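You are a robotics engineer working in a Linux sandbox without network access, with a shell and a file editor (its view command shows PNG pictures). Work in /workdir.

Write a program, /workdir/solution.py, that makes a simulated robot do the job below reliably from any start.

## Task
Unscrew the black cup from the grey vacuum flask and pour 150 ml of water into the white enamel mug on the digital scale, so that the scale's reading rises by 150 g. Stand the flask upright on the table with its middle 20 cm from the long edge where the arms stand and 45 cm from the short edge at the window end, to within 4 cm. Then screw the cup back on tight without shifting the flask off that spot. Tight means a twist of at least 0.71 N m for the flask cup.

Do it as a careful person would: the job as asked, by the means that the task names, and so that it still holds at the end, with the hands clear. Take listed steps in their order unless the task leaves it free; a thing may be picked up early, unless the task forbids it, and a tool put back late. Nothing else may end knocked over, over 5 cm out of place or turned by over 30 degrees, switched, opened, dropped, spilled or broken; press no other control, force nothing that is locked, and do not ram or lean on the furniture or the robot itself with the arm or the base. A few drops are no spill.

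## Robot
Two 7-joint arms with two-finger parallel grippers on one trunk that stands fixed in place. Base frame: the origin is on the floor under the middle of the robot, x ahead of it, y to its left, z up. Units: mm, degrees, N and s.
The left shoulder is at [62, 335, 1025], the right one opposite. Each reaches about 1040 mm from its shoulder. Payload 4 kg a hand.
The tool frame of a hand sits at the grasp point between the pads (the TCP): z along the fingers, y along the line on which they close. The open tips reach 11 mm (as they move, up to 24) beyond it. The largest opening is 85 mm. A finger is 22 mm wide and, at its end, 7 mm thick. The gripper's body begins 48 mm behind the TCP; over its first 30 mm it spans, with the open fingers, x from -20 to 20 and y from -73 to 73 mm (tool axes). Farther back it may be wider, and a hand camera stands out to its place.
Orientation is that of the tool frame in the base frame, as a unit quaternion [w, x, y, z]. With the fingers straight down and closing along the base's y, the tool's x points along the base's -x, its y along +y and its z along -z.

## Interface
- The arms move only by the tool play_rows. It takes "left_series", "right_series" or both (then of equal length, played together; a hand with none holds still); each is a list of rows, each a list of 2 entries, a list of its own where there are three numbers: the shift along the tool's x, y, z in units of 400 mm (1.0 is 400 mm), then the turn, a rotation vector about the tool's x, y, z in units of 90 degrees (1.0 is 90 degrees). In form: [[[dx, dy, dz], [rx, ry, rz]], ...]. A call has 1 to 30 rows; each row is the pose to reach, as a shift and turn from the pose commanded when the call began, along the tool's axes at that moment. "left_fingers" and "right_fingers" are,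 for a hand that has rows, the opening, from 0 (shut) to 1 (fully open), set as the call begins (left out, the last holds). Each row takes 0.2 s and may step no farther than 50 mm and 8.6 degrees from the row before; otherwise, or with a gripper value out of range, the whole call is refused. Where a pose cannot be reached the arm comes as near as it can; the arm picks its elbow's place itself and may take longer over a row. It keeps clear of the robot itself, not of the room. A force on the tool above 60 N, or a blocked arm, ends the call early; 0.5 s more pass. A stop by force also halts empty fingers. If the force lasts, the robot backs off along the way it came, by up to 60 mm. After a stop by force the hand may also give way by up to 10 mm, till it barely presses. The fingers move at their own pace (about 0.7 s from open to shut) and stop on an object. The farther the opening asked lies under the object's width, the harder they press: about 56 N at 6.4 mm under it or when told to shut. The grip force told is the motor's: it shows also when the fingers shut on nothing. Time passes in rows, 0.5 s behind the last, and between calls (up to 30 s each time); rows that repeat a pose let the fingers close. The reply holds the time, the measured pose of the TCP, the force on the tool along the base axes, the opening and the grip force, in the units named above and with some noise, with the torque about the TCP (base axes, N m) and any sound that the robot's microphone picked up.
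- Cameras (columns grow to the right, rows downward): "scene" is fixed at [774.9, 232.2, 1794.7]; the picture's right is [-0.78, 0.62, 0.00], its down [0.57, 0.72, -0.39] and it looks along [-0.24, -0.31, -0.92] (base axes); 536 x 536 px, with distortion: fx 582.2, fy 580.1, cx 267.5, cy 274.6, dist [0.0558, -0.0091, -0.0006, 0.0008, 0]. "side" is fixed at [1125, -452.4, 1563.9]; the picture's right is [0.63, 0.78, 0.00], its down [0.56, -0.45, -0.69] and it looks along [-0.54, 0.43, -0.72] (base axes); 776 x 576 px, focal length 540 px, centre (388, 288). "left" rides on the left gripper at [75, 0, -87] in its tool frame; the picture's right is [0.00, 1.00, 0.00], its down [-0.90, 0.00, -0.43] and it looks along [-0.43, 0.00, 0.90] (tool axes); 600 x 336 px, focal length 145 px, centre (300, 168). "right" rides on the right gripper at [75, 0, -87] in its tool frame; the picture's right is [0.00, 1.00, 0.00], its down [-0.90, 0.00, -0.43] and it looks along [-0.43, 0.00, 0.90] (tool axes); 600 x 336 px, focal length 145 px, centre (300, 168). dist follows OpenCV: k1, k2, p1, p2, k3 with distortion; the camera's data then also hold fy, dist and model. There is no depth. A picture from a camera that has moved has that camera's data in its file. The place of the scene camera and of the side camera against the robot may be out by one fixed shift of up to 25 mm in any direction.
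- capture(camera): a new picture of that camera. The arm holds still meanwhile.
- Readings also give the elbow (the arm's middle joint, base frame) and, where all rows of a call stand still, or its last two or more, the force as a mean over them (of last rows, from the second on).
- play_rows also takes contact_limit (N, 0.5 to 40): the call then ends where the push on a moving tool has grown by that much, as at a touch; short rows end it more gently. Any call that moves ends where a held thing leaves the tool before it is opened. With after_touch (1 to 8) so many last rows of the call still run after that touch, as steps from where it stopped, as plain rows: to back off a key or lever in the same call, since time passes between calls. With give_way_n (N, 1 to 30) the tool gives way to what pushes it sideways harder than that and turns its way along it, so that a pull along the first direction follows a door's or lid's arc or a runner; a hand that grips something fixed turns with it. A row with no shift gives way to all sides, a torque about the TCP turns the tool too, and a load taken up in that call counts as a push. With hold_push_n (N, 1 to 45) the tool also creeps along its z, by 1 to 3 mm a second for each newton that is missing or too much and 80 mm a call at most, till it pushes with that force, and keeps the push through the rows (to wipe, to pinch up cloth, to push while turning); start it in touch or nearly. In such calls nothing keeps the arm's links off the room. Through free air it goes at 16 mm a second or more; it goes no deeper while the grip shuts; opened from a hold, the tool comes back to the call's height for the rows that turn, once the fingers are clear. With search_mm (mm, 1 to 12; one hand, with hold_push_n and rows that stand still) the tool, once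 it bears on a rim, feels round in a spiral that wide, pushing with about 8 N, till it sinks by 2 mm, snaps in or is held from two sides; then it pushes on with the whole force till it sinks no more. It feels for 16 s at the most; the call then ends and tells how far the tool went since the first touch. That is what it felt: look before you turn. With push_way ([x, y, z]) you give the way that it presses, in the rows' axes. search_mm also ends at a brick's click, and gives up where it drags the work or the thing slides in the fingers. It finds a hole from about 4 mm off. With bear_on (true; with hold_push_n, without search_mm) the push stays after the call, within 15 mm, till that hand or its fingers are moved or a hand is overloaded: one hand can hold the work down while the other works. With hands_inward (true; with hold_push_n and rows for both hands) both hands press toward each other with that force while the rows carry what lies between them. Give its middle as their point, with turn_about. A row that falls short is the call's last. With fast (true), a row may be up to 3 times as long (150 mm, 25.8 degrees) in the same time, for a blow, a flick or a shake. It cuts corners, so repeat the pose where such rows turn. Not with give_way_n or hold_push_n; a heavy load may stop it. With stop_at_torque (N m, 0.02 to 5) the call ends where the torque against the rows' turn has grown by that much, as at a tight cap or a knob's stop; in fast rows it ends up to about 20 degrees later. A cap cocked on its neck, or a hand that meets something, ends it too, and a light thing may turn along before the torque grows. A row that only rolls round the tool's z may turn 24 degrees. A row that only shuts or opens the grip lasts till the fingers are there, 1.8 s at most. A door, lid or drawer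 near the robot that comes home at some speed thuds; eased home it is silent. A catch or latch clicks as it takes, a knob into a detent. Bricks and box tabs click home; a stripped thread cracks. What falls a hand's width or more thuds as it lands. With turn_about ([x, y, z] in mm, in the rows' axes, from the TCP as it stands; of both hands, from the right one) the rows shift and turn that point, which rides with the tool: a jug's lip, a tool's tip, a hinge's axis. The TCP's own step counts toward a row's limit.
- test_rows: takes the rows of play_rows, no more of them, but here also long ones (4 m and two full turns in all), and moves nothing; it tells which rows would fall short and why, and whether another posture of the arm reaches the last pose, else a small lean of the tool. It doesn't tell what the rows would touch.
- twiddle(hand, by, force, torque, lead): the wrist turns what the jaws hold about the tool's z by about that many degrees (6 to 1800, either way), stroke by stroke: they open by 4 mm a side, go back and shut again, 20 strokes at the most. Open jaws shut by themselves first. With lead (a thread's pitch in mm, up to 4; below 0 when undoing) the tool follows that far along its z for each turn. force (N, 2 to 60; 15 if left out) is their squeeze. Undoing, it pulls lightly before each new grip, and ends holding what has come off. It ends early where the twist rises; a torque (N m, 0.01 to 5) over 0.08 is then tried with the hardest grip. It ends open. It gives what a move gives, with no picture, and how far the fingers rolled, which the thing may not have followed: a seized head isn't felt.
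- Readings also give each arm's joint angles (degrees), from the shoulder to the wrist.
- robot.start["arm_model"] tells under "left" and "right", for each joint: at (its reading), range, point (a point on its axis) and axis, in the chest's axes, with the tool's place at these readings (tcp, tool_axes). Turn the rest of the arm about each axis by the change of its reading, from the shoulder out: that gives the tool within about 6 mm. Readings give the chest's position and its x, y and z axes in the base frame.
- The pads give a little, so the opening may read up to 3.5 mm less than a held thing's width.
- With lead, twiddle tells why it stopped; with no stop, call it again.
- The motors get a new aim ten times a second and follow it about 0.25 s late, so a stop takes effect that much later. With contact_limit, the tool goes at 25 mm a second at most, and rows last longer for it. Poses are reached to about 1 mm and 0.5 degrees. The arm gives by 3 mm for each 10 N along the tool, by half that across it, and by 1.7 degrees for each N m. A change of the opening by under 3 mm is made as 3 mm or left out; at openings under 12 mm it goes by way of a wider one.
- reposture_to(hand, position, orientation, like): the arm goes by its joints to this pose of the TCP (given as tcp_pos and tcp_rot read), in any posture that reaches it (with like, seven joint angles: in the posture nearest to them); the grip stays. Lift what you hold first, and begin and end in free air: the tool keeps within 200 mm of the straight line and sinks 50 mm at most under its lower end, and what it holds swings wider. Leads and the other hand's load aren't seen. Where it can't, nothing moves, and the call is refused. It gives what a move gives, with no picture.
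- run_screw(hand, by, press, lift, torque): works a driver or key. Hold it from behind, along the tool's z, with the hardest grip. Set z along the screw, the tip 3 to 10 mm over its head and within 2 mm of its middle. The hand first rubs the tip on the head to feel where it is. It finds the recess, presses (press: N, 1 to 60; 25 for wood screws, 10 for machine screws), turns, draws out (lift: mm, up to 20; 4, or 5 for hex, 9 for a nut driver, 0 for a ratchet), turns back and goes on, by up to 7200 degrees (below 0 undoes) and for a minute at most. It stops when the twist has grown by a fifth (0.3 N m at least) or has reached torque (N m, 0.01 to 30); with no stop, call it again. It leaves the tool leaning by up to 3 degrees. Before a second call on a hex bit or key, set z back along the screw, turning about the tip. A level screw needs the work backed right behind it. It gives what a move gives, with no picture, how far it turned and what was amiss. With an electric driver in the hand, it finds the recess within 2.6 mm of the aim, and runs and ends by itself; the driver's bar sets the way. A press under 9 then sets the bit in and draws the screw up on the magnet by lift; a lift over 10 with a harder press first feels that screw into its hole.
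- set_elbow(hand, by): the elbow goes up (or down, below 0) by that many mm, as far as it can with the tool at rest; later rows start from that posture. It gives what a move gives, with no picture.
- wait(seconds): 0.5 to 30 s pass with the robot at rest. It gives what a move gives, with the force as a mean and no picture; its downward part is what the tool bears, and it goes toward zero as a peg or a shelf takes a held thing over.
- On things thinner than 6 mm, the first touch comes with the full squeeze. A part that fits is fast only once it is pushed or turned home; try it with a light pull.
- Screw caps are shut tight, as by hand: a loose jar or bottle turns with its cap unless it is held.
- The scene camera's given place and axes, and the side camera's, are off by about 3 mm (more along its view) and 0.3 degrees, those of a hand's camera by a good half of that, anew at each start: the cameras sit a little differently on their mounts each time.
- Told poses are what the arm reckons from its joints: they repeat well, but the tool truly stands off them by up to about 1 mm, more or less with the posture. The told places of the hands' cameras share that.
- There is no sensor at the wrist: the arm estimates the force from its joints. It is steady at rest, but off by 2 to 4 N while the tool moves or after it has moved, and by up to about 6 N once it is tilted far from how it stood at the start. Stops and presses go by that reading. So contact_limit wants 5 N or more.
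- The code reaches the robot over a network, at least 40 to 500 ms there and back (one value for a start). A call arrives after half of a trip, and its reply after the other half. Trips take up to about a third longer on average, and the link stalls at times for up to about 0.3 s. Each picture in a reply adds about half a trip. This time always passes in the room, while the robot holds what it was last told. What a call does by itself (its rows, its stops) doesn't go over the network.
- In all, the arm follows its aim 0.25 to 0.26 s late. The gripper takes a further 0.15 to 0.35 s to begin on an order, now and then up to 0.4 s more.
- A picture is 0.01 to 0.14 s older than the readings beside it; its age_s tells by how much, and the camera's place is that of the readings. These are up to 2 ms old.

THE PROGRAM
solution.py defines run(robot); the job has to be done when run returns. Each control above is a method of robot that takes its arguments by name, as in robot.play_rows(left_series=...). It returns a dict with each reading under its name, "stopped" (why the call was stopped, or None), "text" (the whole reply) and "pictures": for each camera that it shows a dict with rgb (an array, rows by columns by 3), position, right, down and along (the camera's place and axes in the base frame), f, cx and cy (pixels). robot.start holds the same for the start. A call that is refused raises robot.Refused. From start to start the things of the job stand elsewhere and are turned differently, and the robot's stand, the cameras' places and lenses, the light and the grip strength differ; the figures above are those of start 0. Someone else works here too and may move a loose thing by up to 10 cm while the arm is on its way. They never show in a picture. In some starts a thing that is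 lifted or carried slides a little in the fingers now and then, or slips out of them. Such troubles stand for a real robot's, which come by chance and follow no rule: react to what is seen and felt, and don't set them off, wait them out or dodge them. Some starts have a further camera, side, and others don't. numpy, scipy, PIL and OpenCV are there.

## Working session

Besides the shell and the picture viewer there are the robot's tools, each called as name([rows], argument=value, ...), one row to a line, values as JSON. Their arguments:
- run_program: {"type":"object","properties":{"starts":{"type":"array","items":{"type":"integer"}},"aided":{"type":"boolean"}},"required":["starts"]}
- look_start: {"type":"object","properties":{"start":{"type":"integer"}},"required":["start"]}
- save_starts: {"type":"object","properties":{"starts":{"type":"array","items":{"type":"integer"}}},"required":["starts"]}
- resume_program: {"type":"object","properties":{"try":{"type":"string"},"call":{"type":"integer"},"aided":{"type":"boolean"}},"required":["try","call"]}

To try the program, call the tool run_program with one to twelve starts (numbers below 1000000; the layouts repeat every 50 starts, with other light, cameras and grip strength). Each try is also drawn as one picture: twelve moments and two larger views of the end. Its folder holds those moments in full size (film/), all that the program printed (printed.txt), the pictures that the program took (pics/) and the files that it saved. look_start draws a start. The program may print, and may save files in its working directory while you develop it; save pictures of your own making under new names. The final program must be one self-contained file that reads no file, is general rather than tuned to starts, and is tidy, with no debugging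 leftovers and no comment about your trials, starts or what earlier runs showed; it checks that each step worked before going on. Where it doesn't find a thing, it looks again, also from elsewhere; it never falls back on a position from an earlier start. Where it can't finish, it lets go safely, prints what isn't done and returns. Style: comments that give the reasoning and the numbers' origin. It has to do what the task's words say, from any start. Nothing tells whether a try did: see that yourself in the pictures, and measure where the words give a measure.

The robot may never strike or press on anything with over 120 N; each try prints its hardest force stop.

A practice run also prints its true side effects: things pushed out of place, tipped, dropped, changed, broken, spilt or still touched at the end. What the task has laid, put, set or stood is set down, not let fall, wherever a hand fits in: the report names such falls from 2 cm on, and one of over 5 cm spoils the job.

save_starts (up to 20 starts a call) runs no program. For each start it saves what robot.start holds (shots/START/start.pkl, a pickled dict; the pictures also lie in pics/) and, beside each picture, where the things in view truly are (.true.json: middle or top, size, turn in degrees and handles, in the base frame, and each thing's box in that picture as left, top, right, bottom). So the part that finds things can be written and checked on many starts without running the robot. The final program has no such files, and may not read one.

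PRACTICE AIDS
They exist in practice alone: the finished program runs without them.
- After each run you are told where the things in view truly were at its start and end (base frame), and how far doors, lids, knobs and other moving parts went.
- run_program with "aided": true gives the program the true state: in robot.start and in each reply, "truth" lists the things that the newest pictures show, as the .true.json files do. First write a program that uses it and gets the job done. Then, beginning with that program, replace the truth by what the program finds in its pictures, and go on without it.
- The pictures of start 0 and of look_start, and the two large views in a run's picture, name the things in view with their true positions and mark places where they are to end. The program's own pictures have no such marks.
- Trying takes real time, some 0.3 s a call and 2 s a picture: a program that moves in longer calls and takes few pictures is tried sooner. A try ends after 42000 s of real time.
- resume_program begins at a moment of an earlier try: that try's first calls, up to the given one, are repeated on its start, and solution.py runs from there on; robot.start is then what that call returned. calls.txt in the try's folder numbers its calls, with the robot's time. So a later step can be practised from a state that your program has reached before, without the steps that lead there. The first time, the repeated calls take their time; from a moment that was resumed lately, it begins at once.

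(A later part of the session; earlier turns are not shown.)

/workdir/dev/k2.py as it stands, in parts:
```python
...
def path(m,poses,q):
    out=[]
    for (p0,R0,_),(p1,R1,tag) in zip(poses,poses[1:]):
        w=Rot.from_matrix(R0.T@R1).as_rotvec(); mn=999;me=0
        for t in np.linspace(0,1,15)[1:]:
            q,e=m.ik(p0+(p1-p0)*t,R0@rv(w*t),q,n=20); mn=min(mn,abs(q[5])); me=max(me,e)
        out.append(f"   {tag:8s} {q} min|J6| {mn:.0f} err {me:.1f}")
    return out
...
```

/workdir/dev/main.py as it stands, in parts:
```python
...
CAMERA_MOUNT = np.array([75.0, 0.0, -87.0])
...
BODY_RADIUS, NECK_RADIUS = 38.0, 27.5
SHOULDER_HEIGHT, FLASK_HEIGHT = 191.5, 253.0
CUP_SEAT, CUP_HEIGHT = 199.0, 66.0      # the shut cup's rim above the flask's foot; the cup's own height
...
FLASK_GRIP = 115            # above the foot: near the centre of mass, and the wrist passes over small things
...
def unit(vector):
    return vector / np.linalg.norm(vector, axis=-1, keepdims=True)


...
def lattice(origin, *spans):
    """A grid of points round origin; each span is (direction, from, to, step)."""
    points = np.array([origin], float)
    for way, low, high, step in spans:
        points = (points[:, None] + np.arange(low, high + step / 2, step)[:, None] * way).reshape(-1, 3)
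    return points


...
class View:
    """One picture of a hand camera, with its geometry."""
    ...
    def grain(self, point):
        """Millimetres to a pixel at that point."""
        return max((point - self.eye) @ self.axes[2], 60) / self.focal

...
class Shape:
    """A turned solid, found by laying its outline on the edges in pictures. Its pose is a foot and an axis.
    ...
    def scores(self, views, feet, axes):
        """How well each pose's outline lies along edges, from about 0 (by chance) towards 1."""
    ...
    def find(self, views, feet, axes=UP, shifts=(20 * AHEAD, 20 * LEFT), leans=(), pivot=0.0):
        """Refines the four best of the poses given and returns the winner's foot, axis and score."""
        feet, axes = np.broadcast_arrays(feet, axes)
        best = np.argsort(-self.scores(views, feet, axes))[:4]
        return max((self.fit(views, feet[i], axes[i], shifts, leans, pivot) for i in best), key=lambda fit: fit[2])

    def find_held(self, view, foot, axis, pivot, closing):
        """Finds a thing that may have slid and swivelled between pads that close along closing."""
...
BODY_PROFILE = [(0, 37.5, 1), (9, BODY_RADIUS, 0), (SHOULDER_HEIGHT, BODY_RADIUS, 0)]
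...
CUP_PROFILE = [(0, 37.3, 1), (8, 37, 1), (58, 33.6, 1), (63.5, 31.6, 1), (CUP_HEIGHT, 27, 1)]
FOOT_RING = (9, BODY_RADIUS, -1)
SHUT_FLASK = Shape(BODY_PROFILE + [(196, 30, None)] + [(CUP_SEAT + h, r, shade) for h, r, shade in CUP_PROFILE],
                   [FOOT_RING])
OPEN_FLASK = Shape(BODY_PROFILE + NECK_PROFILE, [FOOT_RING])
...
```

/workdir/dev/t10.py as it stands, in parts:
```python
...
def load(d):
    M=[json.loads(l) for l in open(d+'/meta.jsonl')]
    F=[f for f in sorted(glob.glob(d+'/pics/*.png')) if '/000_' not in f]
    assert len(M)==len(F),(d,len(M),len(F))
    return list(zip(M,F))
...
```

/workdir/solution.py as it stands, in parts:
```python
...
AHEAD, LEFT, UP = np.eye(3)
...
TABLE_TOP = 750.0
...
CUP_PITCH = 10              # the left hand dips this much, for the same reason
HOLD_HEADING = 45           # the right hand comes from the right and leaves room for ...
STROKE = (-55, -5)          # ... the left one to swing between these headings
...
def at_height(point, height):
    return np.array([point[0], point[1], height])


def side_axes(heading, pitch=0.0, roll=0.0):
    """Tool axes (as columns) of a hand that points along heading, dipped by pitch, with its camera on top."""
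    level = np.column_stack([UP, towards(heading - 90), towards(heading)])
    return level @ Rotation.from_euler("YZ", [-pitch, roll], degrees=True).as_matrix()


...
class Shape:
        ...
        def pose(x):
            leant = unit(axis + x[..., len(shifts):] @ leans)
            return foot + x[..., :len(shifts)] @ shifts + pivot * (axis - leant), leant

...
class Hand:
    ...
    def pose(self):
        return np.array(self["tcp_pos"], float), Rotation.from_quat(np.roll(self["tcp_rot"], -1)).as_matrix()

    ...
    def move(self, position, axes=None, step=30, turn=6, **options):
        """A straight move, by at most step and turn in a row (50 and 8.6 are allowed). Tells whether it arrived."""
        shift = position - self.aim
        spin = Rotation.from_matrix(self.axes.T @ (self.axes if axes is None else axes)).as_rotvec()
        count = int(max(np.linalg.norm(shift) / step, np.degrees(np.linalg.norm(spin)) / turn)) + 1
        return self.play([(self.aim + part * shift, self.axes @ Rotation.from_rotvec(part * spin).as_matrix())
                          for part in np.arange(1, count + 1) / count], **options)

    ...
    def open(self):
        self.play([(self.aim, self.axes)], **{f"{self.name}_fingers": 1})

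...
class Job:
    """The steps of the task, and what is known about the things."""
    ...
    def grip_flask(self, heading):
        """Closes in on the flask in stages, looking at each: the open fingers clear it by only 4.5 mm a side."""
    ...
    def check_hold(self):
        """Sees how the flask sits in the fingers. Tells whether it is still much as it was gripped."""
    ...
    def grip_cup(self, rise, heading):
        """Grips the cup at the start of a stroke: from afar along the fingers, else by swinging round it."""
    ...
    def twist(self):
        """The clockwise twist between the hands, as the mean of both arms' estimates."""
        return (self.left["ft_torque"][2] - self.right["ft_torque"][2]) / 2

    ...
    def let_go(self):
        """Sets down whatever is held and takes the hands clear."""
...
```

View /workdir/dev/z.png

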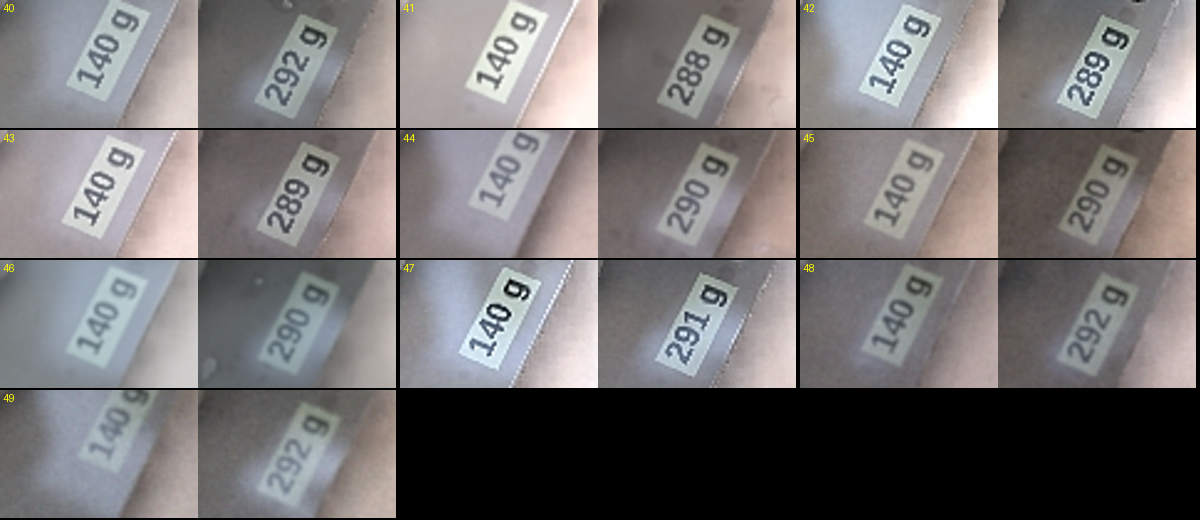

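View /workdir/runs/026_start48/film.png

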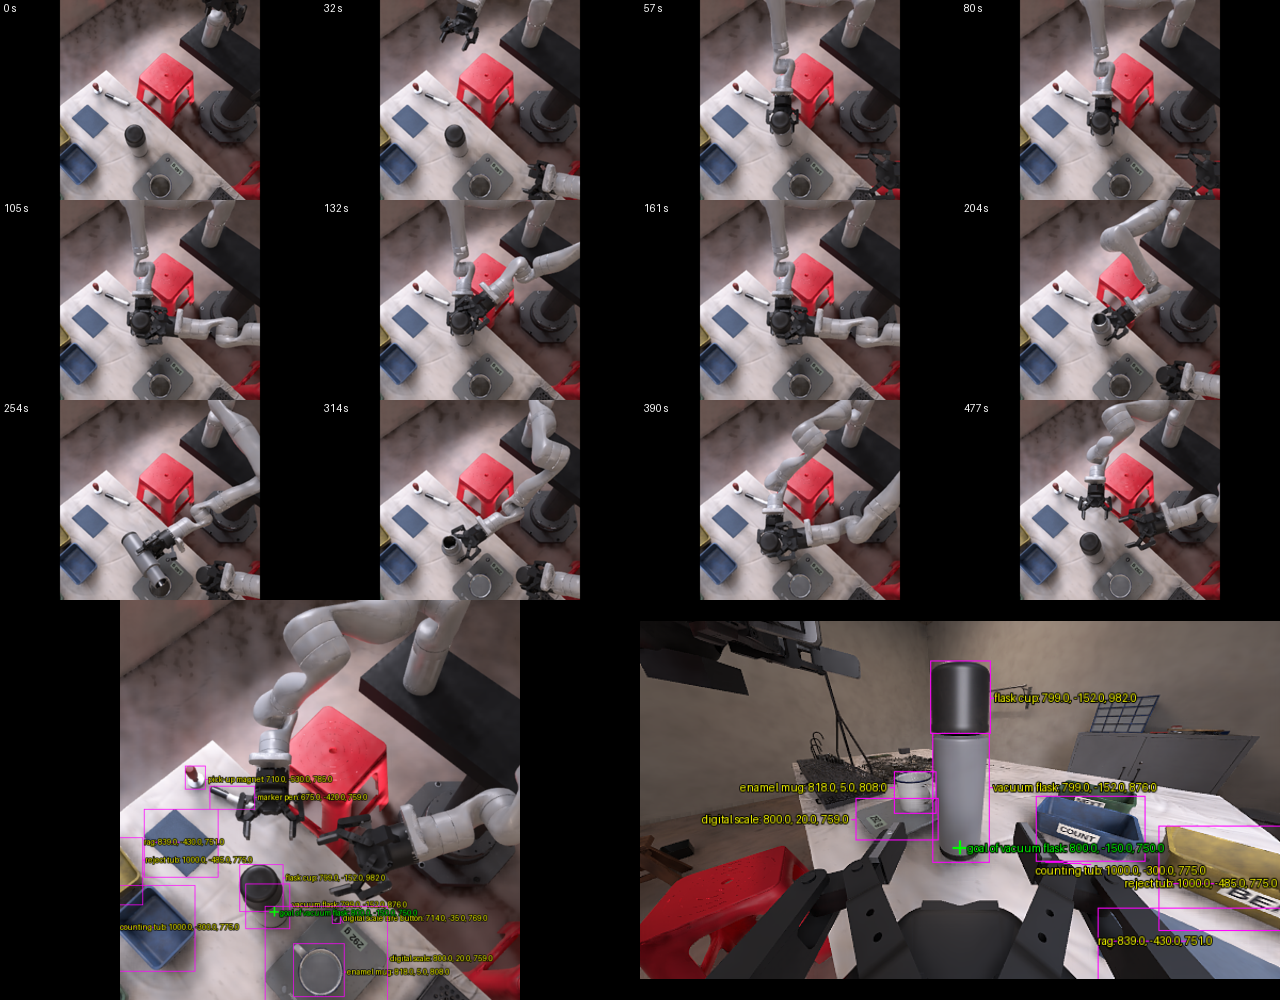

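```bash
cd /workdir && python3 - <<'EOF'
import glob,json,numpy as np
for d in sorted(glob.glob('runs/026_*'))+sorted(glob.glob('runs/025_*')):
    out=[]
    for f in sorted(glob.glob(d+'/pics/*_right.json'))[1:]:
        j=json.load(open(f)); out.append(int(round(j['position'][2])))
    print(d[-7:],len(out),out)
EOF
tail -2 runs/026_start44/calls.txt
cp dev/final_v2.py solution.py && cat >> solution.py <<'EOF'


def run(robot):
    job = Job(robot)
    job.flask = at_height(job.right.aim + 140 * job.right.axes[:, 2], TABLE_TOP)
    job.grip_flask(HOLD_HEADING)
    job.grip_cup(0, STROKE[0])
    idle = job.twist()
    out = []
    for k in range(1, 16):
        job.left.move(job.left.aim, side_axes(STROKE[0] + k, CUP_PITCH))
        out.append(round(float(idle - job.twist()), 2))
    print("undoing twist by degree:", out)
    job.left.open()
    job.let_go()
EOF
```

```text
start40 23 [1180, 1020, 970, 940, 940, 960, 960, 940, 960, 957, 957, 956, 931, 929, 957, 957, 1045, 1045, 1045, 970, 940, 940, 958]
start41 23 [1180, 1020, 970, 940, 940, 960, 960, 940, 960, 959, 961, 961, 933, 933, 960, 960, 1045, 1045, 1046, 971, 940, 941, 956]
start42 23 [1179, 1021, 970, 941, 940, 960, 960, 941, 960, 960, 960, 960, 939, 938, 969, 968, 1045, 1045, 1044, 971, 940, 941, 956]
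start43 23 [1180, 1021, 970, 940, 941, 941, 960, 940, 960, 961, 960, 960, 933, 933, 961, 960, 1046, 1045, 1045, 970, 940, 940, 956]
start44 23 [1179, 1021, 970, 941, 941, 960, 960, 940, 961, 963, 963, 962, 936, 936, 963, 963, 1046, 1046, 1046, 971, 940, 941, 957]
start45 23 [1180, 1020, 969, 940, 940, 942, 960, 940, 960, 960, 960, 955, 929, 929, 951, 950, 1044, 1046, 1046, 970, 940, 940, 956]
start46 25 [1179, 1020, 969, 940, 940, 941, 941, 941, 960, 940, 960, 962, 961, 962, 931, 932, 960, 962, 1045, 1046, 1045, 971, 941, 940, 955]
start47 23 [1180, 1020, 970, 940, 940, 960, 960, 941, 960, 961, 960, 960, 933, 933, 960, 961, 1046, 1045, 1045, 971, 940, 940, 958]
start48 28 [1180, 1020, 971, 940, 940, 964, 968, 940, 960, 960, 940, 962, 940, 960, 960, 960, 960, 933, 933, 960, 961, 1045, 1045, 1046, 970, 940, 940, 957]
start49 23 [1180, 1021, 971, 941, 940, 961, 960, 941, 960, 961, 960, 960, 933, 934, 961, 961, 1046, 1045, 1045, 969, 940, 941, 956]
art5211 23 [1179, 1021, 971, 941, 941, 960, 960, 940, 961, 961, 960, 960, 933, 932, 960, 960, 1045, 1045, 1045, 970, 940, 940, 956]
art5324 27 [1179, 1019, 969, 940, 940, 960, 940, 960, 960, 940, 959, 959, 958, 956, 932, 931, 971, 941, 960, 960, 1046, 1045, 1046, 970, 940, 940, 957]
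art5406 23 [1180, 1020, 971, 941, 941, 960, 960, 941, 960, 960, 960, 960, 932, 941, 971, 970, 1046, 1045, 1047, 970, 940, 940, 957]
art5533 23 [1179, 1020, 971, 941, 941, 960, 960, 940, 960, 960, 961, 960, 933, 933, 960, 960, 1045, 1045, 1045, 971, 940, 940, 957]
258 366.9 s play_rows
259 367.1 s capture
```

resume_program(try="026_start44", call=259)

```text
start 44: the program ran to its end; ended at 405 s after 33 calls; force stops 0; side effects: none; picture: runs/027_start44/film.png
truly, at the start (base frame, mm): vacuum flask middle [732.0, -148.0, 876.0], turned 20.0 degrees; enamel mug middle [918.0, 55.0, 808.0], turned -90.0 degrees; work table front top [860.0, -50.0, 750.0], turned -90.0 degrees; flask cup middle [732.0, -148.0, 982.0], turned 20.0 degrees
truly, at the end (base frame, mm): vacuum flask middle [900.0, -93.0, 876.0], turned -33.0 degrees; enamel mug middle [918.0, 55.0, 808.0], turned -90.0 degrees; work table front top [860.0, -50.0, 750.0], turned -90.0 degrees; flask cup middle [900.0, -93.0, 982.0], turned 38.0 degrees; marker pen middle [775.0, -370.0, 759.0], turned -70.0 degrees; digital scale tare button middle [814.0, 15.0, 769.0], slid to -0.0 (shut 0.0, open 2.0); rag middle [939.0, -380.0, 751.0], its own corners [[886.0, -307.0, 751.0], [895.0, -456.0, 751.0], [899.0, -459.0, 753.0], [886.0, -310.0, 753.0]], 53% lying open; digital scale middle [900.0, 70.0, 759.0], turned -90.0 degrees; pick-up magnet middle [810.0, -480.0, 785.0], turned -90.0 degrees; counting tub middle [1100.0, -250.0, 775.0], turned -87.0 degrees; reject tub middle [1100.0, -435.0, 775.0], turned -94.0 degrees; heaped strip middle [1032.0, 223.0, 755.0], turned 1.0 degrees; heaped strip middle [1028.0, 235.0, 756.0], turned -38.0 degrees; heaped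 strip middle [1031.0, 242.0, 755.0], turned -48.0 degrees; heaped strip middle [1040.0, 234.0, 753.0], turned -38.0 degrees; heaped strip middle [1044.0, 239.0, 760.0], turned -53.0 degrees
truly, parts that move: digital scale tare button slides from 0 (shut) to 2 (open) mm: -0 at the start, -0 to -0 on the way, -0 at the end
undoing twist by degree: [-0.25, -0.42, 0.93, -0.06, 0.71, 0.9, 0.88, 0.79, 0.75, 0.59, 0.52, 0.46, 0.4, 0.3, 0.26]
```

```bash
cd /workdir && sed -i 's/for k in range(1, 16):/for k in range(1, 31):/' solution.py && tail -14 solution.py | head -9
```

```text
def run(robot):
    job = Job(robot)
    job.flask = at_height(job.right.aim + 140 * job.right.axes[:, 2], TABLE_TOP)
    job.grip_flask(HOLD_HEADING)
    job.grip_cup(0, STROKE[0])
    idle = job.twist()
    out = []
    for k in range(1, 31):
```

resume_program(try="026_start44", call=259)

```text
start 44: the program ran to its end; ended at 418 s after 48 calls; force stops 0; side effects: none; picture: runs/028_start44/film.png
truly, at the start (base frame, mm): vacuum flask middle [732.0, -148.0, 876.0], turned 20.0 degrees; enamel mug middle [918.0, 55.0, 808.0], turned -90.0 degrees; work table front top [860.0, -50.0, 750.0], turned -90.0 degrees; flask cup middle [732.0, -148.0, 982.0], turned 20.0 degrees
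truly, at the end (base frame, mm): vacuum flask middle [899.0, -93.0, 876.0], turned -32.0 degrees; enamel mug middle [918.0, 55.0, 808.0], turned -90.0 degrees; work table front top [860.0, -50.0, 750.0], turned -90.0 degrees; flask cup middle [899.0, -93.0, 982.0], turned 54.0 degrees; marker pen middle [775.0, -370.0, 759.0], turned -70.0 degrees; digital scale tare button middle [814.0, 15.0, 769.0], slid to -0.0 (shut 0.0, open 2.0); rag middle [939.0, -380.0, 751.0], its own corners [[886.0, -307.0, 751.0], [895.0, -456.0, 751.0], [899.0, -459.0, 753.0], [886.0, -310.0, 753.0]], 53% lying open; digital scale middle [900.0, 70.0, 759.0], turned -90.0 degrees; pick-up magnet middle [810.0, -480.0, 785.0], turned -90.0 degrees; counting tub middle [1100.0, -250.0, 775.0], turned -87.0 degrees; reject tub middle [1100.0, -435.0, 775.0], turned -94.0 degrees; heaped strip middle [1032.0, 223.0, 755.0], turned 1.0 degrees
truly, parts that move: digital scale tare button slides from 0 (shut) to 2 (open) mm: -0 at the start, -0 to -0 on the way, -0 at the end
undoing twist by degree: [0.88, 0.58, 0.35, 1.09, 0.61, 0.9, 1.02, 0.98, 0.97, 0.8, 0.68, 0.68, 0.61, 0.5, 0.4, 0.41, 0.35, 0.27, 0.23, 0.17, 0.09, -0.02, -0.14, -0.16, -0.17, -0.05, -0.01, -0.16, -0.09, 0.01]
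```

```bash
cd /workdir && python3 - <<'EOF'
import glob
from PIL import Image,ImageDraw
rows=[('026_start46',range(3,10)),('026_start48',range(4,13))]
W=Image.new('RGB',(1500,4*168))
for r,(d,idx) in enumerate(rows):
    L=sorted(glob.glob(f'runs/{d}/pics/*_right.png'))[1:]
    for k,i in enumerate(idx):
        im=Image.open(L[i]).convert('RGB').resize((300,168)); ImageDraw.Draw(im).text((3,3),d[-2:]+' '+L[i].split('/')[-1],fill='yellow')
        W.paste(im,(k%5*300,(2*r+k//5)*168))
W.save('dev/z2.png')
EOF
sed -n 10,45p runs/026_start46/calls.txt | tr '\n' ';'
```

```text
10 34.4 s play_rows;11 37.1 s play_rows;12 37.3 s capture;13 39.9 s play_rows;14 40.0 s capture;15 42.9 s play_rows;16 43.0 s capture;17 44.7 s play_rows;18 44.9 s capture;19 46.1 s play_rows;20 48.1 s play_rows;21 49.0 s play_rows;22 49.1 s capture;23 50.9 s play_rows;24 52.3 s play_rows;25 53.2 s play_rows;26 53.3 s capture;27 54.5 s play_rows;28 56.4 s play_rows;29 57.4 s play_rows;30 57.5 s capture;31 61.9 s play_rows;32 62.1 s capture;33 64.5 s play_rows;34 66.6 s play_rows;35 67.5 s play_rows;36 67.7 s capture;37 68.8 s play_rows;38 70.8 s play_rows;39 73.7 s play_rows;40 76.1 s play_rows;41 77.9 s play_rows;42 79.9 s play_rows;43 83.5 s play_rows;44 84.8 s play_rows;45 89.4 s play_rows;
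```

View /workdir/dev/z2.png

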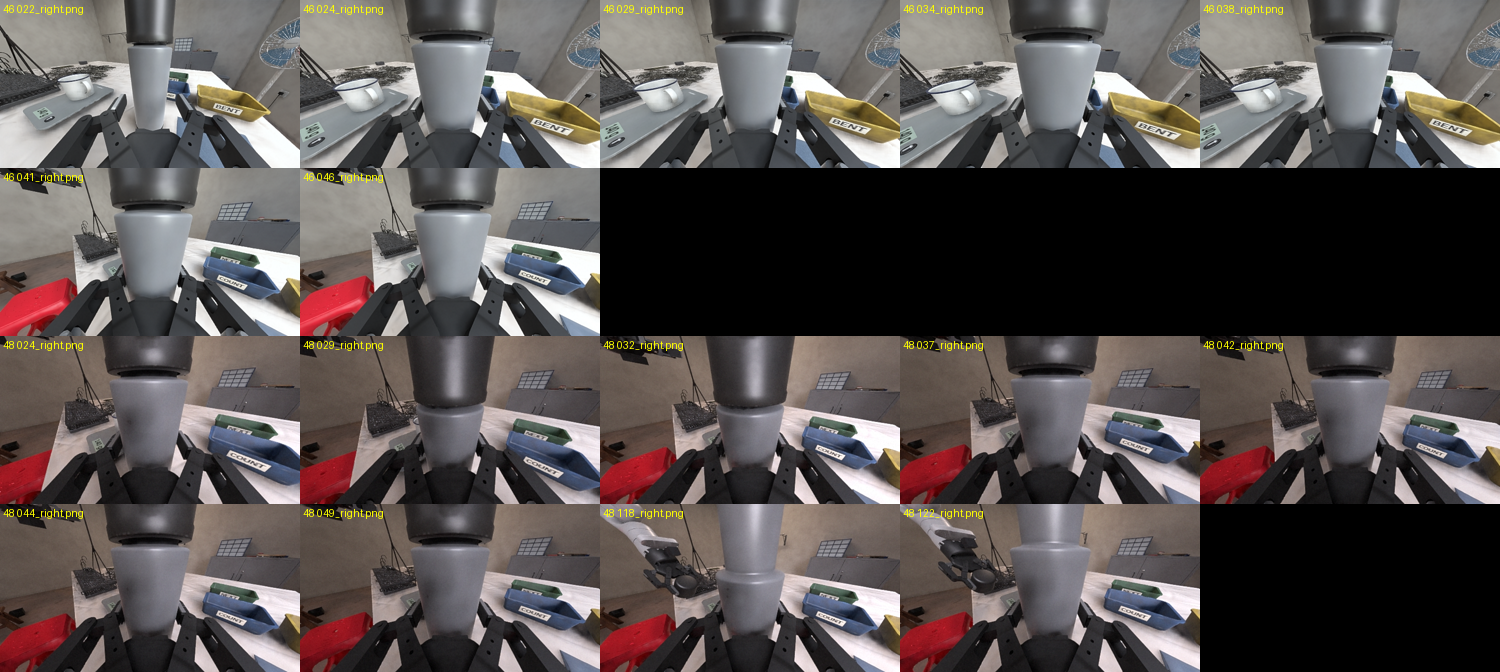

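```bash
cd /workdir && cp dev/final_v2.py solution.py && cat > dev/holdchk.py <<'EOF'
import sys,glob,json; sys.path.insert(0,'dev')
from main import *
from PIL import Image
np.set_printoptions(precision=1,suppress=True)
CAM=np.array([[0,1,0],[-0.902,0,-0.431],[-0.431,0,0.902]])
def load(f):
    j=json.load(open(f[:-3]+'json')); j['rgb']=np.array(Image.open(f).convert('RGB'))
    v=View(j,np.array(j['position'],float)); R=Rotation.from_matrix(v.axes.T@CAM).as_matrix()
    return v,v.eye-R@CAMERA_MOUNT,R
if __name__=='__main__':
  for d,n,shape in [('026_start48','029',SHUT_FLASK),('026_start48','032',SHUT_FLASK),('026_start48','118',OPEN_FLASK),('026_start46','029',SHUT_FLASK)]:
    v,p,R=load(f'runs/{d}/pics/{n}_right.png')
    foot,axis,s=shape.find_held(v,p-FLASK_GRIP*R[:,0],R[:,0],FLASK_GRIP,R[:,1])
    print(d,n,'tcp',p,'slide',(foot+FLASK_GRIP*axis-p)@R,'lean',np.degrees(axis@R)[1:],round(s,2))
    hs=np.arange(-36,9,2.); print('   ',dict(zip(hs.astype(int).tolist(),shape.scores([v],p+(hs[:,None]-FLASK_GRIP)*R[:,0],R[:,0]).round(2).tolist())))
EOF
python3 dev/holdchk.py; sed -n 18,42p runs/026_start48/calls.txt | tr '\n' ';'
```

```text
026_start48 029 tcp [ 769.3 -162.1  888.8] slide [-22.4  -0.1  -0.3] lean [0.1 0. ] 0.56
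    {-36: 0.32, -34: 0.33, -32: 0.32, -30: 0.31, -28: 0.45, -26: 0.4, -24: 0.48, -22: 0.54, -20: 0.45, -18: 0.43, -16: 0.41, -14: 0.4, -12: 0.42, -10: 0.39, -8: 0.37, -6: 0.3, -4: 0.27, -2: 0.23, 0: 0.26, 2: 0.25, 4: 0.23, 6: 0.23, 8: 0.24}
026_start48 032 tcp [ 720.9 -182.5  893.5] slide [-22.2   0.2   0.6] lean [-0.1 -0.6] 0.56
    {-36: 0.3, -34: 0.32, -32: 0.3, -30: 0.32, -28: 0.47, -26: 0.4, -24: 0.5, -22: 0.54, -20: 0.46, -18: 0.47, -16: 0.46, -14: 0.43, -12: 0.47, -10: 0.42, -8: 0.44, -6: 0.39, -4: 0.34, -2: 0.29, 0: 0.3, 2: 0.25, 4: 0.27, 6: 0.23, 8: 0.27}
026_start48 118 tcp [ 720.6 -182.6  887.1] slide [-21.1   0.1  -0.7] lean [0.1 0. ] 0.58
    {-36: 0.4, -34: 0.42, -32: 0.46, -30: 0.45, -28: 0.47, -26: 0.46, -24: 0.5, -22: 0.57, -20: 0.53, -18: 0.49, -16: 0.48, -14: 0.47, -12: 0.44, -10: 0.46, -8: 0.42, -6: 0.44, -4: 0.39, -2: 0.44, 0: 0.39, 2: 0.39, 4: 0.35, 6: 0.34, 8: 0.35}
026_start46 029 tcp [ 934.5 -285.   865.6] slide [-0.6  2.3  1.4] lean [-0.2  1.3] 0.47
    {-36: 0.02, -34: 0.03, -32: -0.02, -30: 0.01, -28: -0.01, -26: 0.01, -24: -0.02, -22: 0.01, -20: -0.01, -18: 0.03, -16: 0.0, -14: 0.02, -12: -0.02, -10: 0.03, -8: -0.02, -6: 0.02, -4: 0.01, -2: 0.07, 0: 0.0, 2: 0.04, 4: 0.02, 6: 0.05, 8: 0.01}
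18 48.3 s capture;19 50.5 s play_rows;20 52.6 s play_rows;21 54.1 s play_rows;22 54.5 s capture;23 57.0 s play_rows;24 57.3 s capture;25 59.3 s play_rows;26 61.6 s play_rows;27 62.8 s play_rows;28 63.2 s capture;29 64.6 s play_rows;30 66.8 s play_rows;31 68.3 s play_rows;32 68.6 s capture;33 70.1 s play_rows;34 70.5 s capture;35 73.2 s play_rows;36 75.3 s play_rows;37 76.4 s play_rows;38 76.7 s capture;39 78.2 s play_rows;40 80.3 s play_rows;41 82.8 s play_rows;42 84.4 s play_rows;
```

```bash
cd /workdir && cp dev/final_v2.py solution.py && cat >> solution.py <<'EOF'


def run(robot):
    np.set_printoptions(precision=1, suppress=True)
    job = Job(robot)
    position, axes = job.right.pose()
    print(job.right["tcp_pos"], job.right["tcp_rot"], job.right["opening"], job.right["ft_force"], robot.start["text"][-300:])
    for _ in range(3):
        job.hold = (-FLASK_GRIP * AHEAD, AHEAD)
        print(job.check_hold(), job.hold[0], job.hold[1] * 57.3)
EOF
```

```text
(no output)
```

resume_program(try="026_start48", call=21)

```text
start 48: the program ran to its end; ended at 56 s after 3 calls; force stops 0; side effects: flask is still touched; picture: runs/029_start48/film.png
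truly, at the start (base frame, mm): vacuum flask middle [768.0, -161.0, 876.0], turned 7.0 degrees; enamel mug middle [818.0, 5.0, 808.0], turned -90.0 degrees; work table front top [760.0, -100.0, 750.0], turned -90.0 degrees
truly, at the end (base frame, mm): vacuum flask middle [768.0, -162.0, 876.0], turned 8.0 degrees; enamel mug middle [818.0, 5.0, 808.0], turned -90.0 degrees; work table front top [760.0, -100.0, 750.0], turned -90.0 degrees; flask cup middle [768.0, -162.0, 982.0], turned 8.0 degrees; digital scale tare button middle [714.0, -35.0, 769.0], slid to -0.0 (shut 0.0, open 2.0); digital scale middle [800.0, 20.0, 759.0], turned -90.0 degrees; counting tub middle [1000.0, -300.0, 775.0], turned -87.0 degrees; marker pen middle [675.0, -420.0, 759.0], turned -70.0 degrees; rag middle [839.0, -430.0, 751.0], its own corners [[786.0, -357.0, 751.0], [795.0, -506.0, 751.0], [799.0, -509.0, 753.0], [786.0, -360.0, 753.0]], 53% lying open; pick-up magnet middle [710.0, -530.0, 785.0], turned -90.0 degrees; spare strip middle [1135.0, -286.0, 755.0], turned -93.0 degrees; reject tub middle [1000.0, -485.0, 775.0], turned -94.0 degrees; spare strip middle [1145.0, -289.0, 755.0], turned -91.0 degrees; coating rack middle [715.0, 512.0, 1156.0], turned 2.0 degrees; top-up tub middle [1170.0, -300.0, 775.0], turned -92.0 degrees
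truly, parts that move: digital scale tare button slides from 0 (shut) to 2 (open) mm: -0 at the start, -0 to -0 on the way, -0 at the end
[769.0, -160.5, 888.3] [-0.27, 0.654, 0.27, 0.653] 73.7 [0.4, -1.7, 5.1] 
right_gripper_force: 14.4
right_joint angles: [-27.7, 75.8, -36.3, 92.1, 66.8, -52.4, 1.5]
right_elbow: [416.8, -525.1, 1131.9]
right joints allow a turn about the tool's z of: [360.0, -280.0]
chest position: [-0.1, 0.0, 1025.0]
chest axes: [[1.0, 0.0, 0.0001], [0.0, 1.0, 0.0], [-0.0001, 0.0, 1.0]]
True [-123.8   -0.8   -1.6] [57.3  0.2  0.8]
True [-122.8   -0.6   -1.6] [57.3  0.2  0.8]
False [-137.1   -0.6    0.9] [57.3  0.2 -0.3]
```

```bash
cd /workdir && cp dev/final_v2.py solution.py && ls runs/*/meta.jsonl | wc -l && cat runs/*/meta.jsonl | grep -c check_hold; head -c 1500 runs/022_start2033/meta.jsonl; nproc; ls dev
```

```text
98
730
{"cam": "right", "n": 2, "tag": "survey/look_out", "truth": {"vacuum flask": {"name": "vacuum flask", "centre": [760.0, -81.0, 876.0], "size": [76.0, 76.0, 253.0], "yaw": -129.0, "tilt": 0, "foot_top_z": [750.0, 1003.0]}, "enamel mug": {"name": "enamel mug", "centre": [818.0, 55.0, 808.0], "size": [118.0, 86.0, 80.0], "yaw": -90.0, "tilt": 0, "foot_top_z": [768.0, 848.0], "handles": [[818.0, -2.0, 819.0]]}, "flask cup": {"name": "flask cup", "centre": [760.0, -81.0, 982.0], "size": [74.0, 72.0, 66.0], "yaw": -129.0, "tilt": 0, "foot_top_z": [949.0, 1015.0]}}, "left_tcp_pos": [354.6, 126.2, 1181.7], "left_tcp_rot": [0.001, 0.001, 1.0, 0.0], "left_opening": 85.2, "right_tcp_pos": [539.9, -400.2, 1090.0], "right_tcp_rot": [-0.112, 0.753, 0.134, 0.634], "right_opening": 85.2}
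{"cam": "left", "n": 4, "tag": "survey/look_out", "truth": {"vacuum flask": {"name": "vacuum flask", "centre": [760.0, -81.0, 876.0], "size": [76.0, 76.0, 253.0], "yaw": -129.0, "tilt": 0, "foot_top_z": [750.0, 1003.0]}, "enamel mug": {"name": "enamel mug", "centre": [818.0, 55.0, 808.0], "size": [118.0, 86.0, 80.0], "yaw": -90.0, "tilt": 0, "foot_top_z": [768.0, 848.0], "handles": [[818.0, -2.0, 819.0]]}, "flask cup": {"name": "flask cup", "centre": [760.0, -81.0, 982.0], "size": [74.0, 72.0, 66.0], "yaw": -129.0, "tilt": 0, "foot_top_z": [949.0, 1015.0]}, "digital scale": {"name": "digital scale", "centre": [800.0, 70.0, 759.0], "size": [170.0, 220.0, 18.0], "yaw": -90.0, "tilt": 0, "foot_top_z": [750.0, 72
__pycache__
am.py
base0.py
build.py
common.py
debug.py
e1.py
e2.py
e3.py
e4.py
e5.py
e6.py
e7.py
e8.py
ed.py
endtile.py
final_v1.py
final_v2.py
glyphs.txt
holdchk.py
k2.py
k3.py
k4.py
k5.py
k6.py
k7.py
keep
kin.py
learn.py
lj.py
main.py
mkprobe.py
ov.png
ov.py
p1.py
p1_014.py
p1_018.py
p2.py
p2_014.py
p2_018.py
pf.py
pp.py
pr1.py
ps.py
ps2.py
ps3.py
s_vision.py
sj.sh
sl.sh
sl2.py
t1.py
t10.py
t11.py
t12.py
t2.py
t3.py
t4.py
t5.py
t6.py
t7.py
t8.py
t9.py
tile.py
tl.py
tq.py
v.py
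z.png
z2.png
```

```bash
cd /workdir && cat > dev/holdset.py <<'EOF'
import sys,glob,json,pickle; sys.path.insert(0,'dev')
from main import *
from PIL import Image
out=[]
for m in sorted(glob.glob('runs/*/meta.jsonl')):
    d=m[:-11]; E=[json.loads(l) for l in open(m)]
    for cam in('right','left'):
        P=[(f,np.array(json.load(open(f[:-3]+'json'))['position'])) for f in sorted(glob.glob(d+f'/pics/*_{cam}.png'))[1:]]
        Ec=[e for e in E if e['cam']==cam]
        if len(P)!=len(Ec): continue
        for e,(f,pp) in zip(Ec,P):
            name={'right':'vacuum flask','left':'flask cup'}[cam]
            if not any(k in e.get('tag','') for k in('check_hold','cup_slide')) or name not in e['truth']: continue
            p=np.array(e[cam+'_tcp_pos']); R=Rotation.from_quat(np.roll(e[cam+'_tcp_rot'],-1)).as_matrix()
            if np.linalg.norm(p+R@CAMERA_MOUNT-pp)>8 or not 60<e[cam+'_opening']<79: continue
            kind='cup' if cam=='left' else 'open' if 60<e['left_opening']<79 else 'shut'
            c=np.array(e['truth'][name]['centre'])
            out.append(dict(f=f,p=p,R=R,kind=kind,c=c))
pickle.dump(out,open('dev/holdset.pkl','wb'))
import collections
for k in('shut','open'):
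    s=np.array([((o['c']-o['p'])@o['R'])[0]-11.5 for o in out if o['kind']==k]); print(k,len(s),np.histogram(s,[-60,-30,-18,-12,-8,-4,4,20])[0])
print(collections.Counter(o['kind'] for o in out))
EOF
python3 dev/holdset.py; python3 -c "import os;print(os.cpu_count(), len(os.sched_getaffinity(0)))"
```

```text
shut 86 [ 0  1  1  0  1 83  0]
open 324 [  0   2   0   8  39 275   0]
Counter({'open': 324, 'shut': 86, 'cup': 45})
2 2
```

```bash
cd /workdir && cat > dev/holdbench.py <<'EOF'
import sys,glob,json,pickle,time; sys.path.insert(0,'dev')
from main import *
from holdchk import load
from PIL import Image
S=pickle.load(open('dev/holdset.pkl','rb'))
def view(f,p,R):
    j=json.load(open(f[:-3]+'json')); j['rgb']=np.array(Image.open(f).convert('RGB')); return View(j,p+R@CAMERA_MOUNT)
C=[(o['f'],o['p'],o['R'],o['kind'],((o['c']-o['p'])@o['R'])[0]-11.5) for o in S if o['kind']!='cup']
p=np.array([769.0,-160.5,888.3]); R=Rotation.from_quat([0.654,0.27,0.653,-0.27]).as_matrix()
X=[(f,p,R,'shut',-22.8) for f in sorted(glob.glob('runs/029_start48/pics/*_right.png'))[-3:]+['runs/026_start48/pics/029_right.png']]
rng=np.random.default_rng(0)
for n,k,s in(('032','shut',-22.2),('118','open',-21.1)):
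    f=f'runs/026_start48/pics/{n}_right.png'; _,p,R=load(f); X.append((f,p,R,k,s))
big=[c for c in C if c[4]<-12]+X
P=[(f,p,R,k,s) for f,p,R,k,s in big]
def bench(fn,cases,jit=0,reps=1):
    err=[];t=time.time()
    for f,p,R,k,s in cases:
        v=view(f,p,R); e=[]
        for r in range(reps):
            d=R@(rng.normal(0,jit,3))
            foot,axis,sc=fn({'shut':SHUT_FLASK,'open':OPEN_FLASK}[k],v,p+d-FLASK_GRIP*R[:,0],R[:,0],FLASK_GRIP,R[:,1])
            e.append(((foot+FLASK_GRIP*axis-p)@R)[0]-s)
        err+=e
        if np.abs(e).max()>4: print('  ',f[5:],k,round(s,1),np.round(e,1),round(sc,2))
    err=np.array(err); print(len(err),'bad',(abs(err)>4).sum(),'median',np.median(abs(err)).round(2),'s/each',round((time.time()-t)/len(err),2))
if __name__=='__main__':
    bench(Shape.find_held,P,1.0,8)
    bench(Shape.find_held,C)
EOF
OMP_NUM_THREADS=1 timeout 560 python3 dev/holdbench.py
```

```text
   029_start48/pics/030_right.png shut -22.8 [13.9 14.1  1.1  0.8  1.1  0.8  1.1  0.9] 0.54
   029_start48/pics/031_right.png shut -22.8 [ 0.9  0.9  0.9 13.7  1.   0.9 15.   0.9] 0.58
   029_start48/pics/032_right.png shut -22.8 [ 0.8 10.1  0.8 14.9 14.9 10.9 14.9 16. ] 0.55
   026_start48/pics/029_right.png shut -22.8 [ 1.1 13.9 14.   2.6  0.8 13.9  1.1 15.8] 0.34
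   026_start48/pics/032_right.png shut -22.2 [-0.1 -0.  13.9 -0.6 -0.   9.7 15.3 -0. ] 0.58
80 bad 17 median 1.05 s/each 0.24
   018_start1232/pics/110_right.png open -4.7 [-5.9] 0.52
   018_start421/pics/129_right.png open 0.6 [-4.4] 0.65
   022_start2822/pics/136_right.png open -1.1 [4.3] 0.6
410 bad 3 median 1.22 s/each 0.22
```

```bash
cd /workdir && cat > dev/hb2.py <<'EOF'
import sys; sys.path.insert(0,'dev')
from holdbench import *
def first(self,view,foot,axis,pivot,closing):
    forward = unit(np.cross(axis, closing))
    freedom = ((8 * axis, 2 * closing, 8 * forward), (0.1 * forward, 0.01 * closing), pivot)
    step = 2 * view.grain(foot + pivot * axis)
    middles = lattice(foot + pivot * axis, (axis, -30, 8, 2 * step), (forward, -12, 12, 2 * step))
    axes = unit(lattice(axis, (forward, -0.2, 0.2, 0.05)))
    feet = (middles[:, None] - pivot * axes).reshape(-1, 3)
    foot, axis, _ = self.find([view], feet, np.tile(axes, (len(middles), 1)), *freedom)
    return foot,axis,step,freedom
def bands(n):
    def f(self,view,*a):
        foot,axis,step,freedom=first(self,view,*a)
        parts=np.array_split(lattice(foot, (axis, -40, 40, step / 2)),n)
        return max((self.find([view],part,axis,*freedom) for part in parts),key=lambda r:r[2])
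    return f
def twice(self,view,*a):
    foot,axis,step,freedom=first(self,view,*a)
    for _ in range(2): foot,axis,s=self.find([view], lattice(foot, (axis, -40, 40, step / 2)), axis, *freedom)
    return foot,axis,s
if __name__=='__main__':
    f,p,R,k,s=X[2]; v=view(f,p,R)
    for d in np.random.default_rng(1).normal(0,1,(4,3)):
        foot,axis,step,fr=first(SHUT_FLASK,v,p+d-FLASK_GRIP*R[:,0],R[:,0],FLASK_GRIP,R[:,1])
        print(((foot+FLASK_GRIP*axis-p)@R).round(1),np.degrees(axis@R)[1:].round(1),step)
        L=lattice(foot,(axis,-24,12,step/2)); print(SHUT_FLASK.scores([v],L,axis).round(2).tolist())
    for name,fn in(('twice',twice),('bands5',bands(5)),('bands8',bands(8))):
        print(name); bench(fn,P,1.0,8)
EOF
OMP_NUM_THREADS=1 timeout 560 python3 dev/hb2.py
```

```text
[-14.5  -0.2   0.1] [0.2 0.3] 1.5350442841372594
[0.27, 0.28, 0.3, 0.31, 0.29, 0.3, 0.31, 0.33, 0.3, 0.28, 0.3, 0.3, 0.36, 0.43, 0.45, 0.42, 0.39, 0.41, 0.44, 0.51, 0.52, 0.58, 0.55, 0.51, 0.48, 0.49, 0.53, 0.49, 0.51, 0.5, 0.47, 0.51, 0.46, 0.52, 0.56, 0.52, 0.5, 0.48, 0.49, 0.55, 0.58, 0.56, 0.48, 0.46, 0.48, 0.48, 0.43, 0.36]
[-23.3  -0.3   0.2] [-0.3  0.8] 1.5205496224184538
[0.14, 0.17, 0.16, 0.19, 0.21, 0.22, 0.21, 0.2, 0.21, 0.24, 0.21, 0.2, 0.2, 0.24, 0.25, 0.25, 0.23, 0.25, 0.23, 0.25, 0.23, 0.22, 0.26, 0.29, 0.34, 0.37, 0.34, 0.3, 0.29, 0.33, 0.39, 0.42, 0.44, 0.44, 0.46, 0.43, 0.4, 0.43, 0.37, 0.4, 0.44, 0.38, 0.41, 0.4, 0.39, 0.45, 0.44, 0.4]
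[-21.8  -0.3   0.2] [ 0.2 -0.3] 1.5249380174561955
[0.27, 0.29, 0.27, 0.28, 0.29, 0.35, 0.31, 0.33, 0.31, 0.29, 0.34, 0.34, 0.35, 0.36, 0.33, 0.35, 0.36, 0.37, 0.37, 0.34, 0.34, 0.37, 0.37, 0.46, 0.47, 0.47, 0.47, 0.47, 0.49, 0.53, 0.52, 0.58, 0.54, 0.53, 0.46, 0.44, 0.45, 0.42, 0.47, 0.48, 0.43, 0.45, 0.37, 0.42, 0.45, 0.44, 0.4, 0.36]
[-21.8  -0.3   0.2] [ 0.2 -0.3] 1.5263290289210936
[0.28, 0.29, 0.27, 0.28, 0.29, 0.35, 0.31, 0.33, 0.31, 0.29, 0.34, 0.33, 0.35, 0.36, 0.33, 0.35, 0.34, 0.37, 0.37, 0.34, 0.34, 0.37, 0.37, 0.46, 0.47, 0.46, 0.48, 0.46, 0.49, 0.53, 0.53, 0.59, 0.55, 0.53, 0.47, 0.44, 0.45, 0.42, 0.48, 0.48, 0.43, 0.45, 0.35, 0.42, 0.45, 0.44, 0.41, 0.36]
twice
   029_start48/pics/030_right.png shut -22.8 [13.9 13.9  1.   1.   0.8  1.1  1.   0.8] 0.57
   029_start48/pics/031_right.png shut -22.8 [ 0.8  0.8  0.9 15.   0.9  0.9 15.   0.9] 0.58
   029_start48/pics/032_right.png shut -22.8 [ 0.8 14.9  0.9 10.1 15.9 14.9 14.9 10.8] 0.56
   026_start48/pics/029_right.png shut -22.8 [ 0.8 13.8 13.9  2.6  1.2 13.8  1.2  3.3] 0.33
   026_start48/pics/032_right.png shut -22.2 [-0.2 -0.  -0.1 -0.  -0.  -0.1 15.3 -0. ] 0.58
80 bad 14 median 0.87 s/each 0.31
bands5
   020_start6/pics/040_right.png shut -17.8 [8.8 0.8 0.8 0.8 0.8 0.8 0.5 0.8] 0.61
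   029_start48/pics/030_right.png shut -22.8 [14.1  0.8  0.8  0.8 14.1 14.3  1.   0.8] 0.57
   029_start48/pics/031_right.png shut -22.8 [ 0.2 14.9 14.9 15.  15.  14.9 15.   0.9] 0.58
   029_start48/pics/032_right.png shut -22.8 [14.9  0.8  0.9 14.8 14.4  1.   1.   0.8] 0.58
   026_start48/pics/029_right.png shut -22.8 [ 0.8  1.2  0.9  0.8 14.8 16.4  0.8 21.8] 0.4
   026_start48/pics/032_right.png shut -22.2 [-0.  14.1 -0.4 -0.  14.2 -0.  -0.  13.9] 0.57
80 bad 19 median 0.98 s/each 0.53
bands8
   029_start48/pics/030_right.png shut -22.8 [13.6 13.7 13.6  1.1 13.9  1.  13.9 14. ] 0.59
   029_start48/pics/031_right.png shut -22.8 [13.6 15.  15.   0.8 15.1 16.3 15.  14.8] 0.6
   029_start48/pics/032_right.png shut -22.8 [14.8 14.1  0.8 14.9 15.  14.9  0.6  0.7] 0.58
   026_start48/pics/029_right.png shut -22.8 [14.4  1.1 14.   0.8 13.9 14.  14.   0.8] 0.56
   026_start48/pics/032_right.png shut -22.2 [-0.   0.1 -0.  13.8 -0.4 -0.   0.7 13.7] 0.58
80 bad 25 median 1.19 s/each 0.76
```

```bash
cd /workdir && cat > dev/hb3.py <<'EOF'
import sys; sys.path.insert(0,'dev')
import holdbench as H
from holdbench import *
prof=BODY_PROFILE + [(196, 30, None)] + [(CUP_SEAT + h, r, shade) for h, r, shade in CUP_PROFILE]
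Ps=[c for c in P if c[3]=='shut']; Cs=[c for c in C if c[3]=='shut']
for name,b in(('rim',[(CUP_SEAT,37.3,1)]),('shoulder',[(SHOULDER_HEIGHT,BODY_RADIUS,1)]),('both',[(CUP_SEAT,37.3,1),(SHOULDER_HEIGHT,BODY_RADIUS,1)])):
    H.SHUT_FLASK=Shape(prof,[FOOT_RING]+b); print(name)
    bench(Shape.find_held,Ps,1.0,8); bench(Shape.find_held,Cs,1.0,2)
EOF
OMP_NUM_THREADS=1 timeout 560 python3 dev/hb3.py
python3 - <<'EOF'
from PIL import Image
W=Image.new('RGB',(1200,336))
for i,n in enumerate(('029','042')): W.paste(Image.open(f'/workdir/runs/026_start48/pics/{n}_right.png'),(600*i,0))
W.save('/workdir/dev/z2.png')
EOF
```

```text
rim
   026_start48/pics/032_right.png shut -22.2 [-5.1 -5.1 -5.1 -5.1 -5.1 -5.1 -5.1 -5.1] 0.56
56 bad 8 median 0.82 s/each 0.24
   018_start1131/pics/031_right.png shut 0.0 [-5.9 -1.3] 0.62
   018_start118/pics/029_right.png shut -0.1 [-6.4 -0.7] 0.42
   018_start320/pics/031_right.png shut -0.7 [ 0.2 -6.1] 0.57
   018_start928/pics/029_right.png shut 0.0 [-6.9 -5.9] 0.29
   019_start34/pics/039_right.png shut 0.1 [-4.2 -0.1] 0.56
   020_start22/pics/040_right.png shut 0.5 [31.3 -3.8] 0.6
   020_start34/pics/050_right.png shut 0.2 [-4.9  0.2] 0.56
   021_start75/pics/041_right.png shut 0.3 [-4.5 -0.6] 0.59
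   022_start2639/pics/029_right.png shut 0.3 [-1.2 -7.3] 0.54
   022_start2706/pics/028_right.png shut -0.3 [ 2.2 39. ] 0.34
172 bad 11 median 0.98 s/each 0.25
shoulder
   029_start48/pics/031_right.png shut -22.8 [1.5 1.4 2.9 2.9 1.4 4.8 1.2 2.8] 0.49
   029_start48/pics/032_right.png shut -22.8 [8.5 2.9 2.8 2.8 3.  2.8 2.9 2.9] 0.49
   026_start48/pics/029_right.png shut -22.8 [2.1 2.8 2.8 2.8 8.2 2.8 2.8 2.8] 0.48
56 bad 3 median 2.3 s/each 0.26
   017_start18/pics/029_right.png shut 0.2 [4. 4.] 0.51
   018_start118/pics/029_right.png shut -0.1 [ 0.7 42.5] 0.5
   022_start2706/pics/028_right.png shut -0.3 [2.8 4.7] 0.34
   022_start2822/pics/029_right.png shut 0.7 [43.2 43.4] 0.57
   022_start2904/pics/031_right.png shut -0.2 [-1.8  4.3] 0.48
172 bad 7 median 1.06 s/each 0.25
both
   029_start48/pics/030_right.png shut -22.8 [ 0.8  1.   1.  -5.3  0.8  0.8  0.8  0.9] 0.46
   029_start48/pics/031_right.png shut -22.8 [ 0.3  0.9  0.3  1.  -4.2  0.9  0.9 -4. ] 0.46
   029_start48/pics/032_right.png shut -22.8 [-4.2  0.8  0.7  0.8 -4.2  1.   0.9  0.9] 0.46
   026_start48/pics/029_right.png shut -22.8 [-4.1  0.8  2.   0.8 -4.1  0.9  1.   0.8] 0.46
   026_start48/pics/032_right.png shut -22.2 [-5.1 -5.1 -5.1 -5.1 -5.1  0.7 -5.1 -0.4] 0.4
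56 bad 12 median 0.98 s/each 0.27
   017_start12/pics/029_right.png shut 0.0 [31.6 35.4] 0.57
   017_start18/pics/029_right.png shut 0.2 [31.5 44. ] 0.51
   017_start18/pics/032_right.png shut -0.6 [37.4 41.7] 0.56
   018_start1029/pics/028_right.png shut 0.5 [28.  -0.3] 0.53
   018_start1029/pics/031_right.png shut 0.2 [37.3 -1.4] 0.51
   018_start1131/pics/029_right.png shut 0.1 [32.7 -1.4] 0.55
   018_start118/pics/029_right.png shut -0.1 [-0.1 30.7] 0.47
   018_start1232/pics/031_right.png shut 0.2 [36.3  0.2] 0.34
   018_start219/pics/029_right.png shut -0.6 [ 1.2 38.8] 0.43
   018_start219/pics/031_right.png shut 0.6 [ 1.2 29.1] 0.5
   018_start320/pics/028_right.png shut -1.2 [34.5 41.6] 0.51
   018_start421/pics/031_right.png shut -0.8 [33.  -1.7] 0.52
   018_start726/pics/028_right.png shut 0.1 [35.3 38.7] 0.57
   018_start726/pics/030_right.png shut -0.2 [34.9 34.9] 0.51
   018_start827/pics/029_right.png shut -0.2 [-0.2 36.3] 0.51
   018_start928/pics/031_right.png shut 0.2 [-1.8 33. ] 0.34
   019_start33/pics/040_right.png shut -0.3 [-0.4 33.9] 0.35
   019_start33/pics/042_right.png shut -0.4 [32.4 41. ] 0.51
   019_start34/pics/039_right.png shut 0.1 [39.7 32.7] 0.49
   019_start37/pics/040_right.png shut 0.4 [34.9 33.9] 0.39
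   020_start34/pics/047_right.png shut -0.2 [39.1 38.9] 0.52
   020_start36/pics/045_right.png shut -20.8 [-7.4 -1.8] 0.38
   020_start38/pics/044_right.png shut -0.2 [-0.4 38.7] 0.53
   020_start39/pics/039_right.png shut 0.1 [41.6 42.1] 0.54
   020_start4/pics/047_right.png shut -0.7 [41.7 -0.6] 0.5
   020_start6/pics/049_right.png shut -0.1 [38.7 34.8] 0.51
   020_start6/pics/052_right.png shut -5.5 [37.7  0.4] 0.47
   021_start54/pics/042_right.png shut 0.2 [-2.2 35.4] 0.47
   022_start2134/pics/029_right.png shut -0.6 [36.7 42.2] 0.39
   022_start2134/pics/031_right.png shut -0.7 [32.7  1.3] 0.52
   022_start2437/pics/031_right.png shut 0.0 [-2.7 36.3] 0.44
   022_start2538/pics/029_right.png shut 0.2 [-6.9 -1.3] 0.42
   022_start2639/pics/029_right.png shut 0.3 [32.5  0.1] 0.47
   022_start2639/pics/032_right.png shut -0.6 [ 1.3 36.2] 0.5
   022_start2822/pics/029_right.png shut 0.7 [42.1 43.2] 0.57
   022_start2822/pics/031_right.png shut -1.1 [36.1 36.3] 0.57
172 bad 51 median 1.77 s/each 0.26
```

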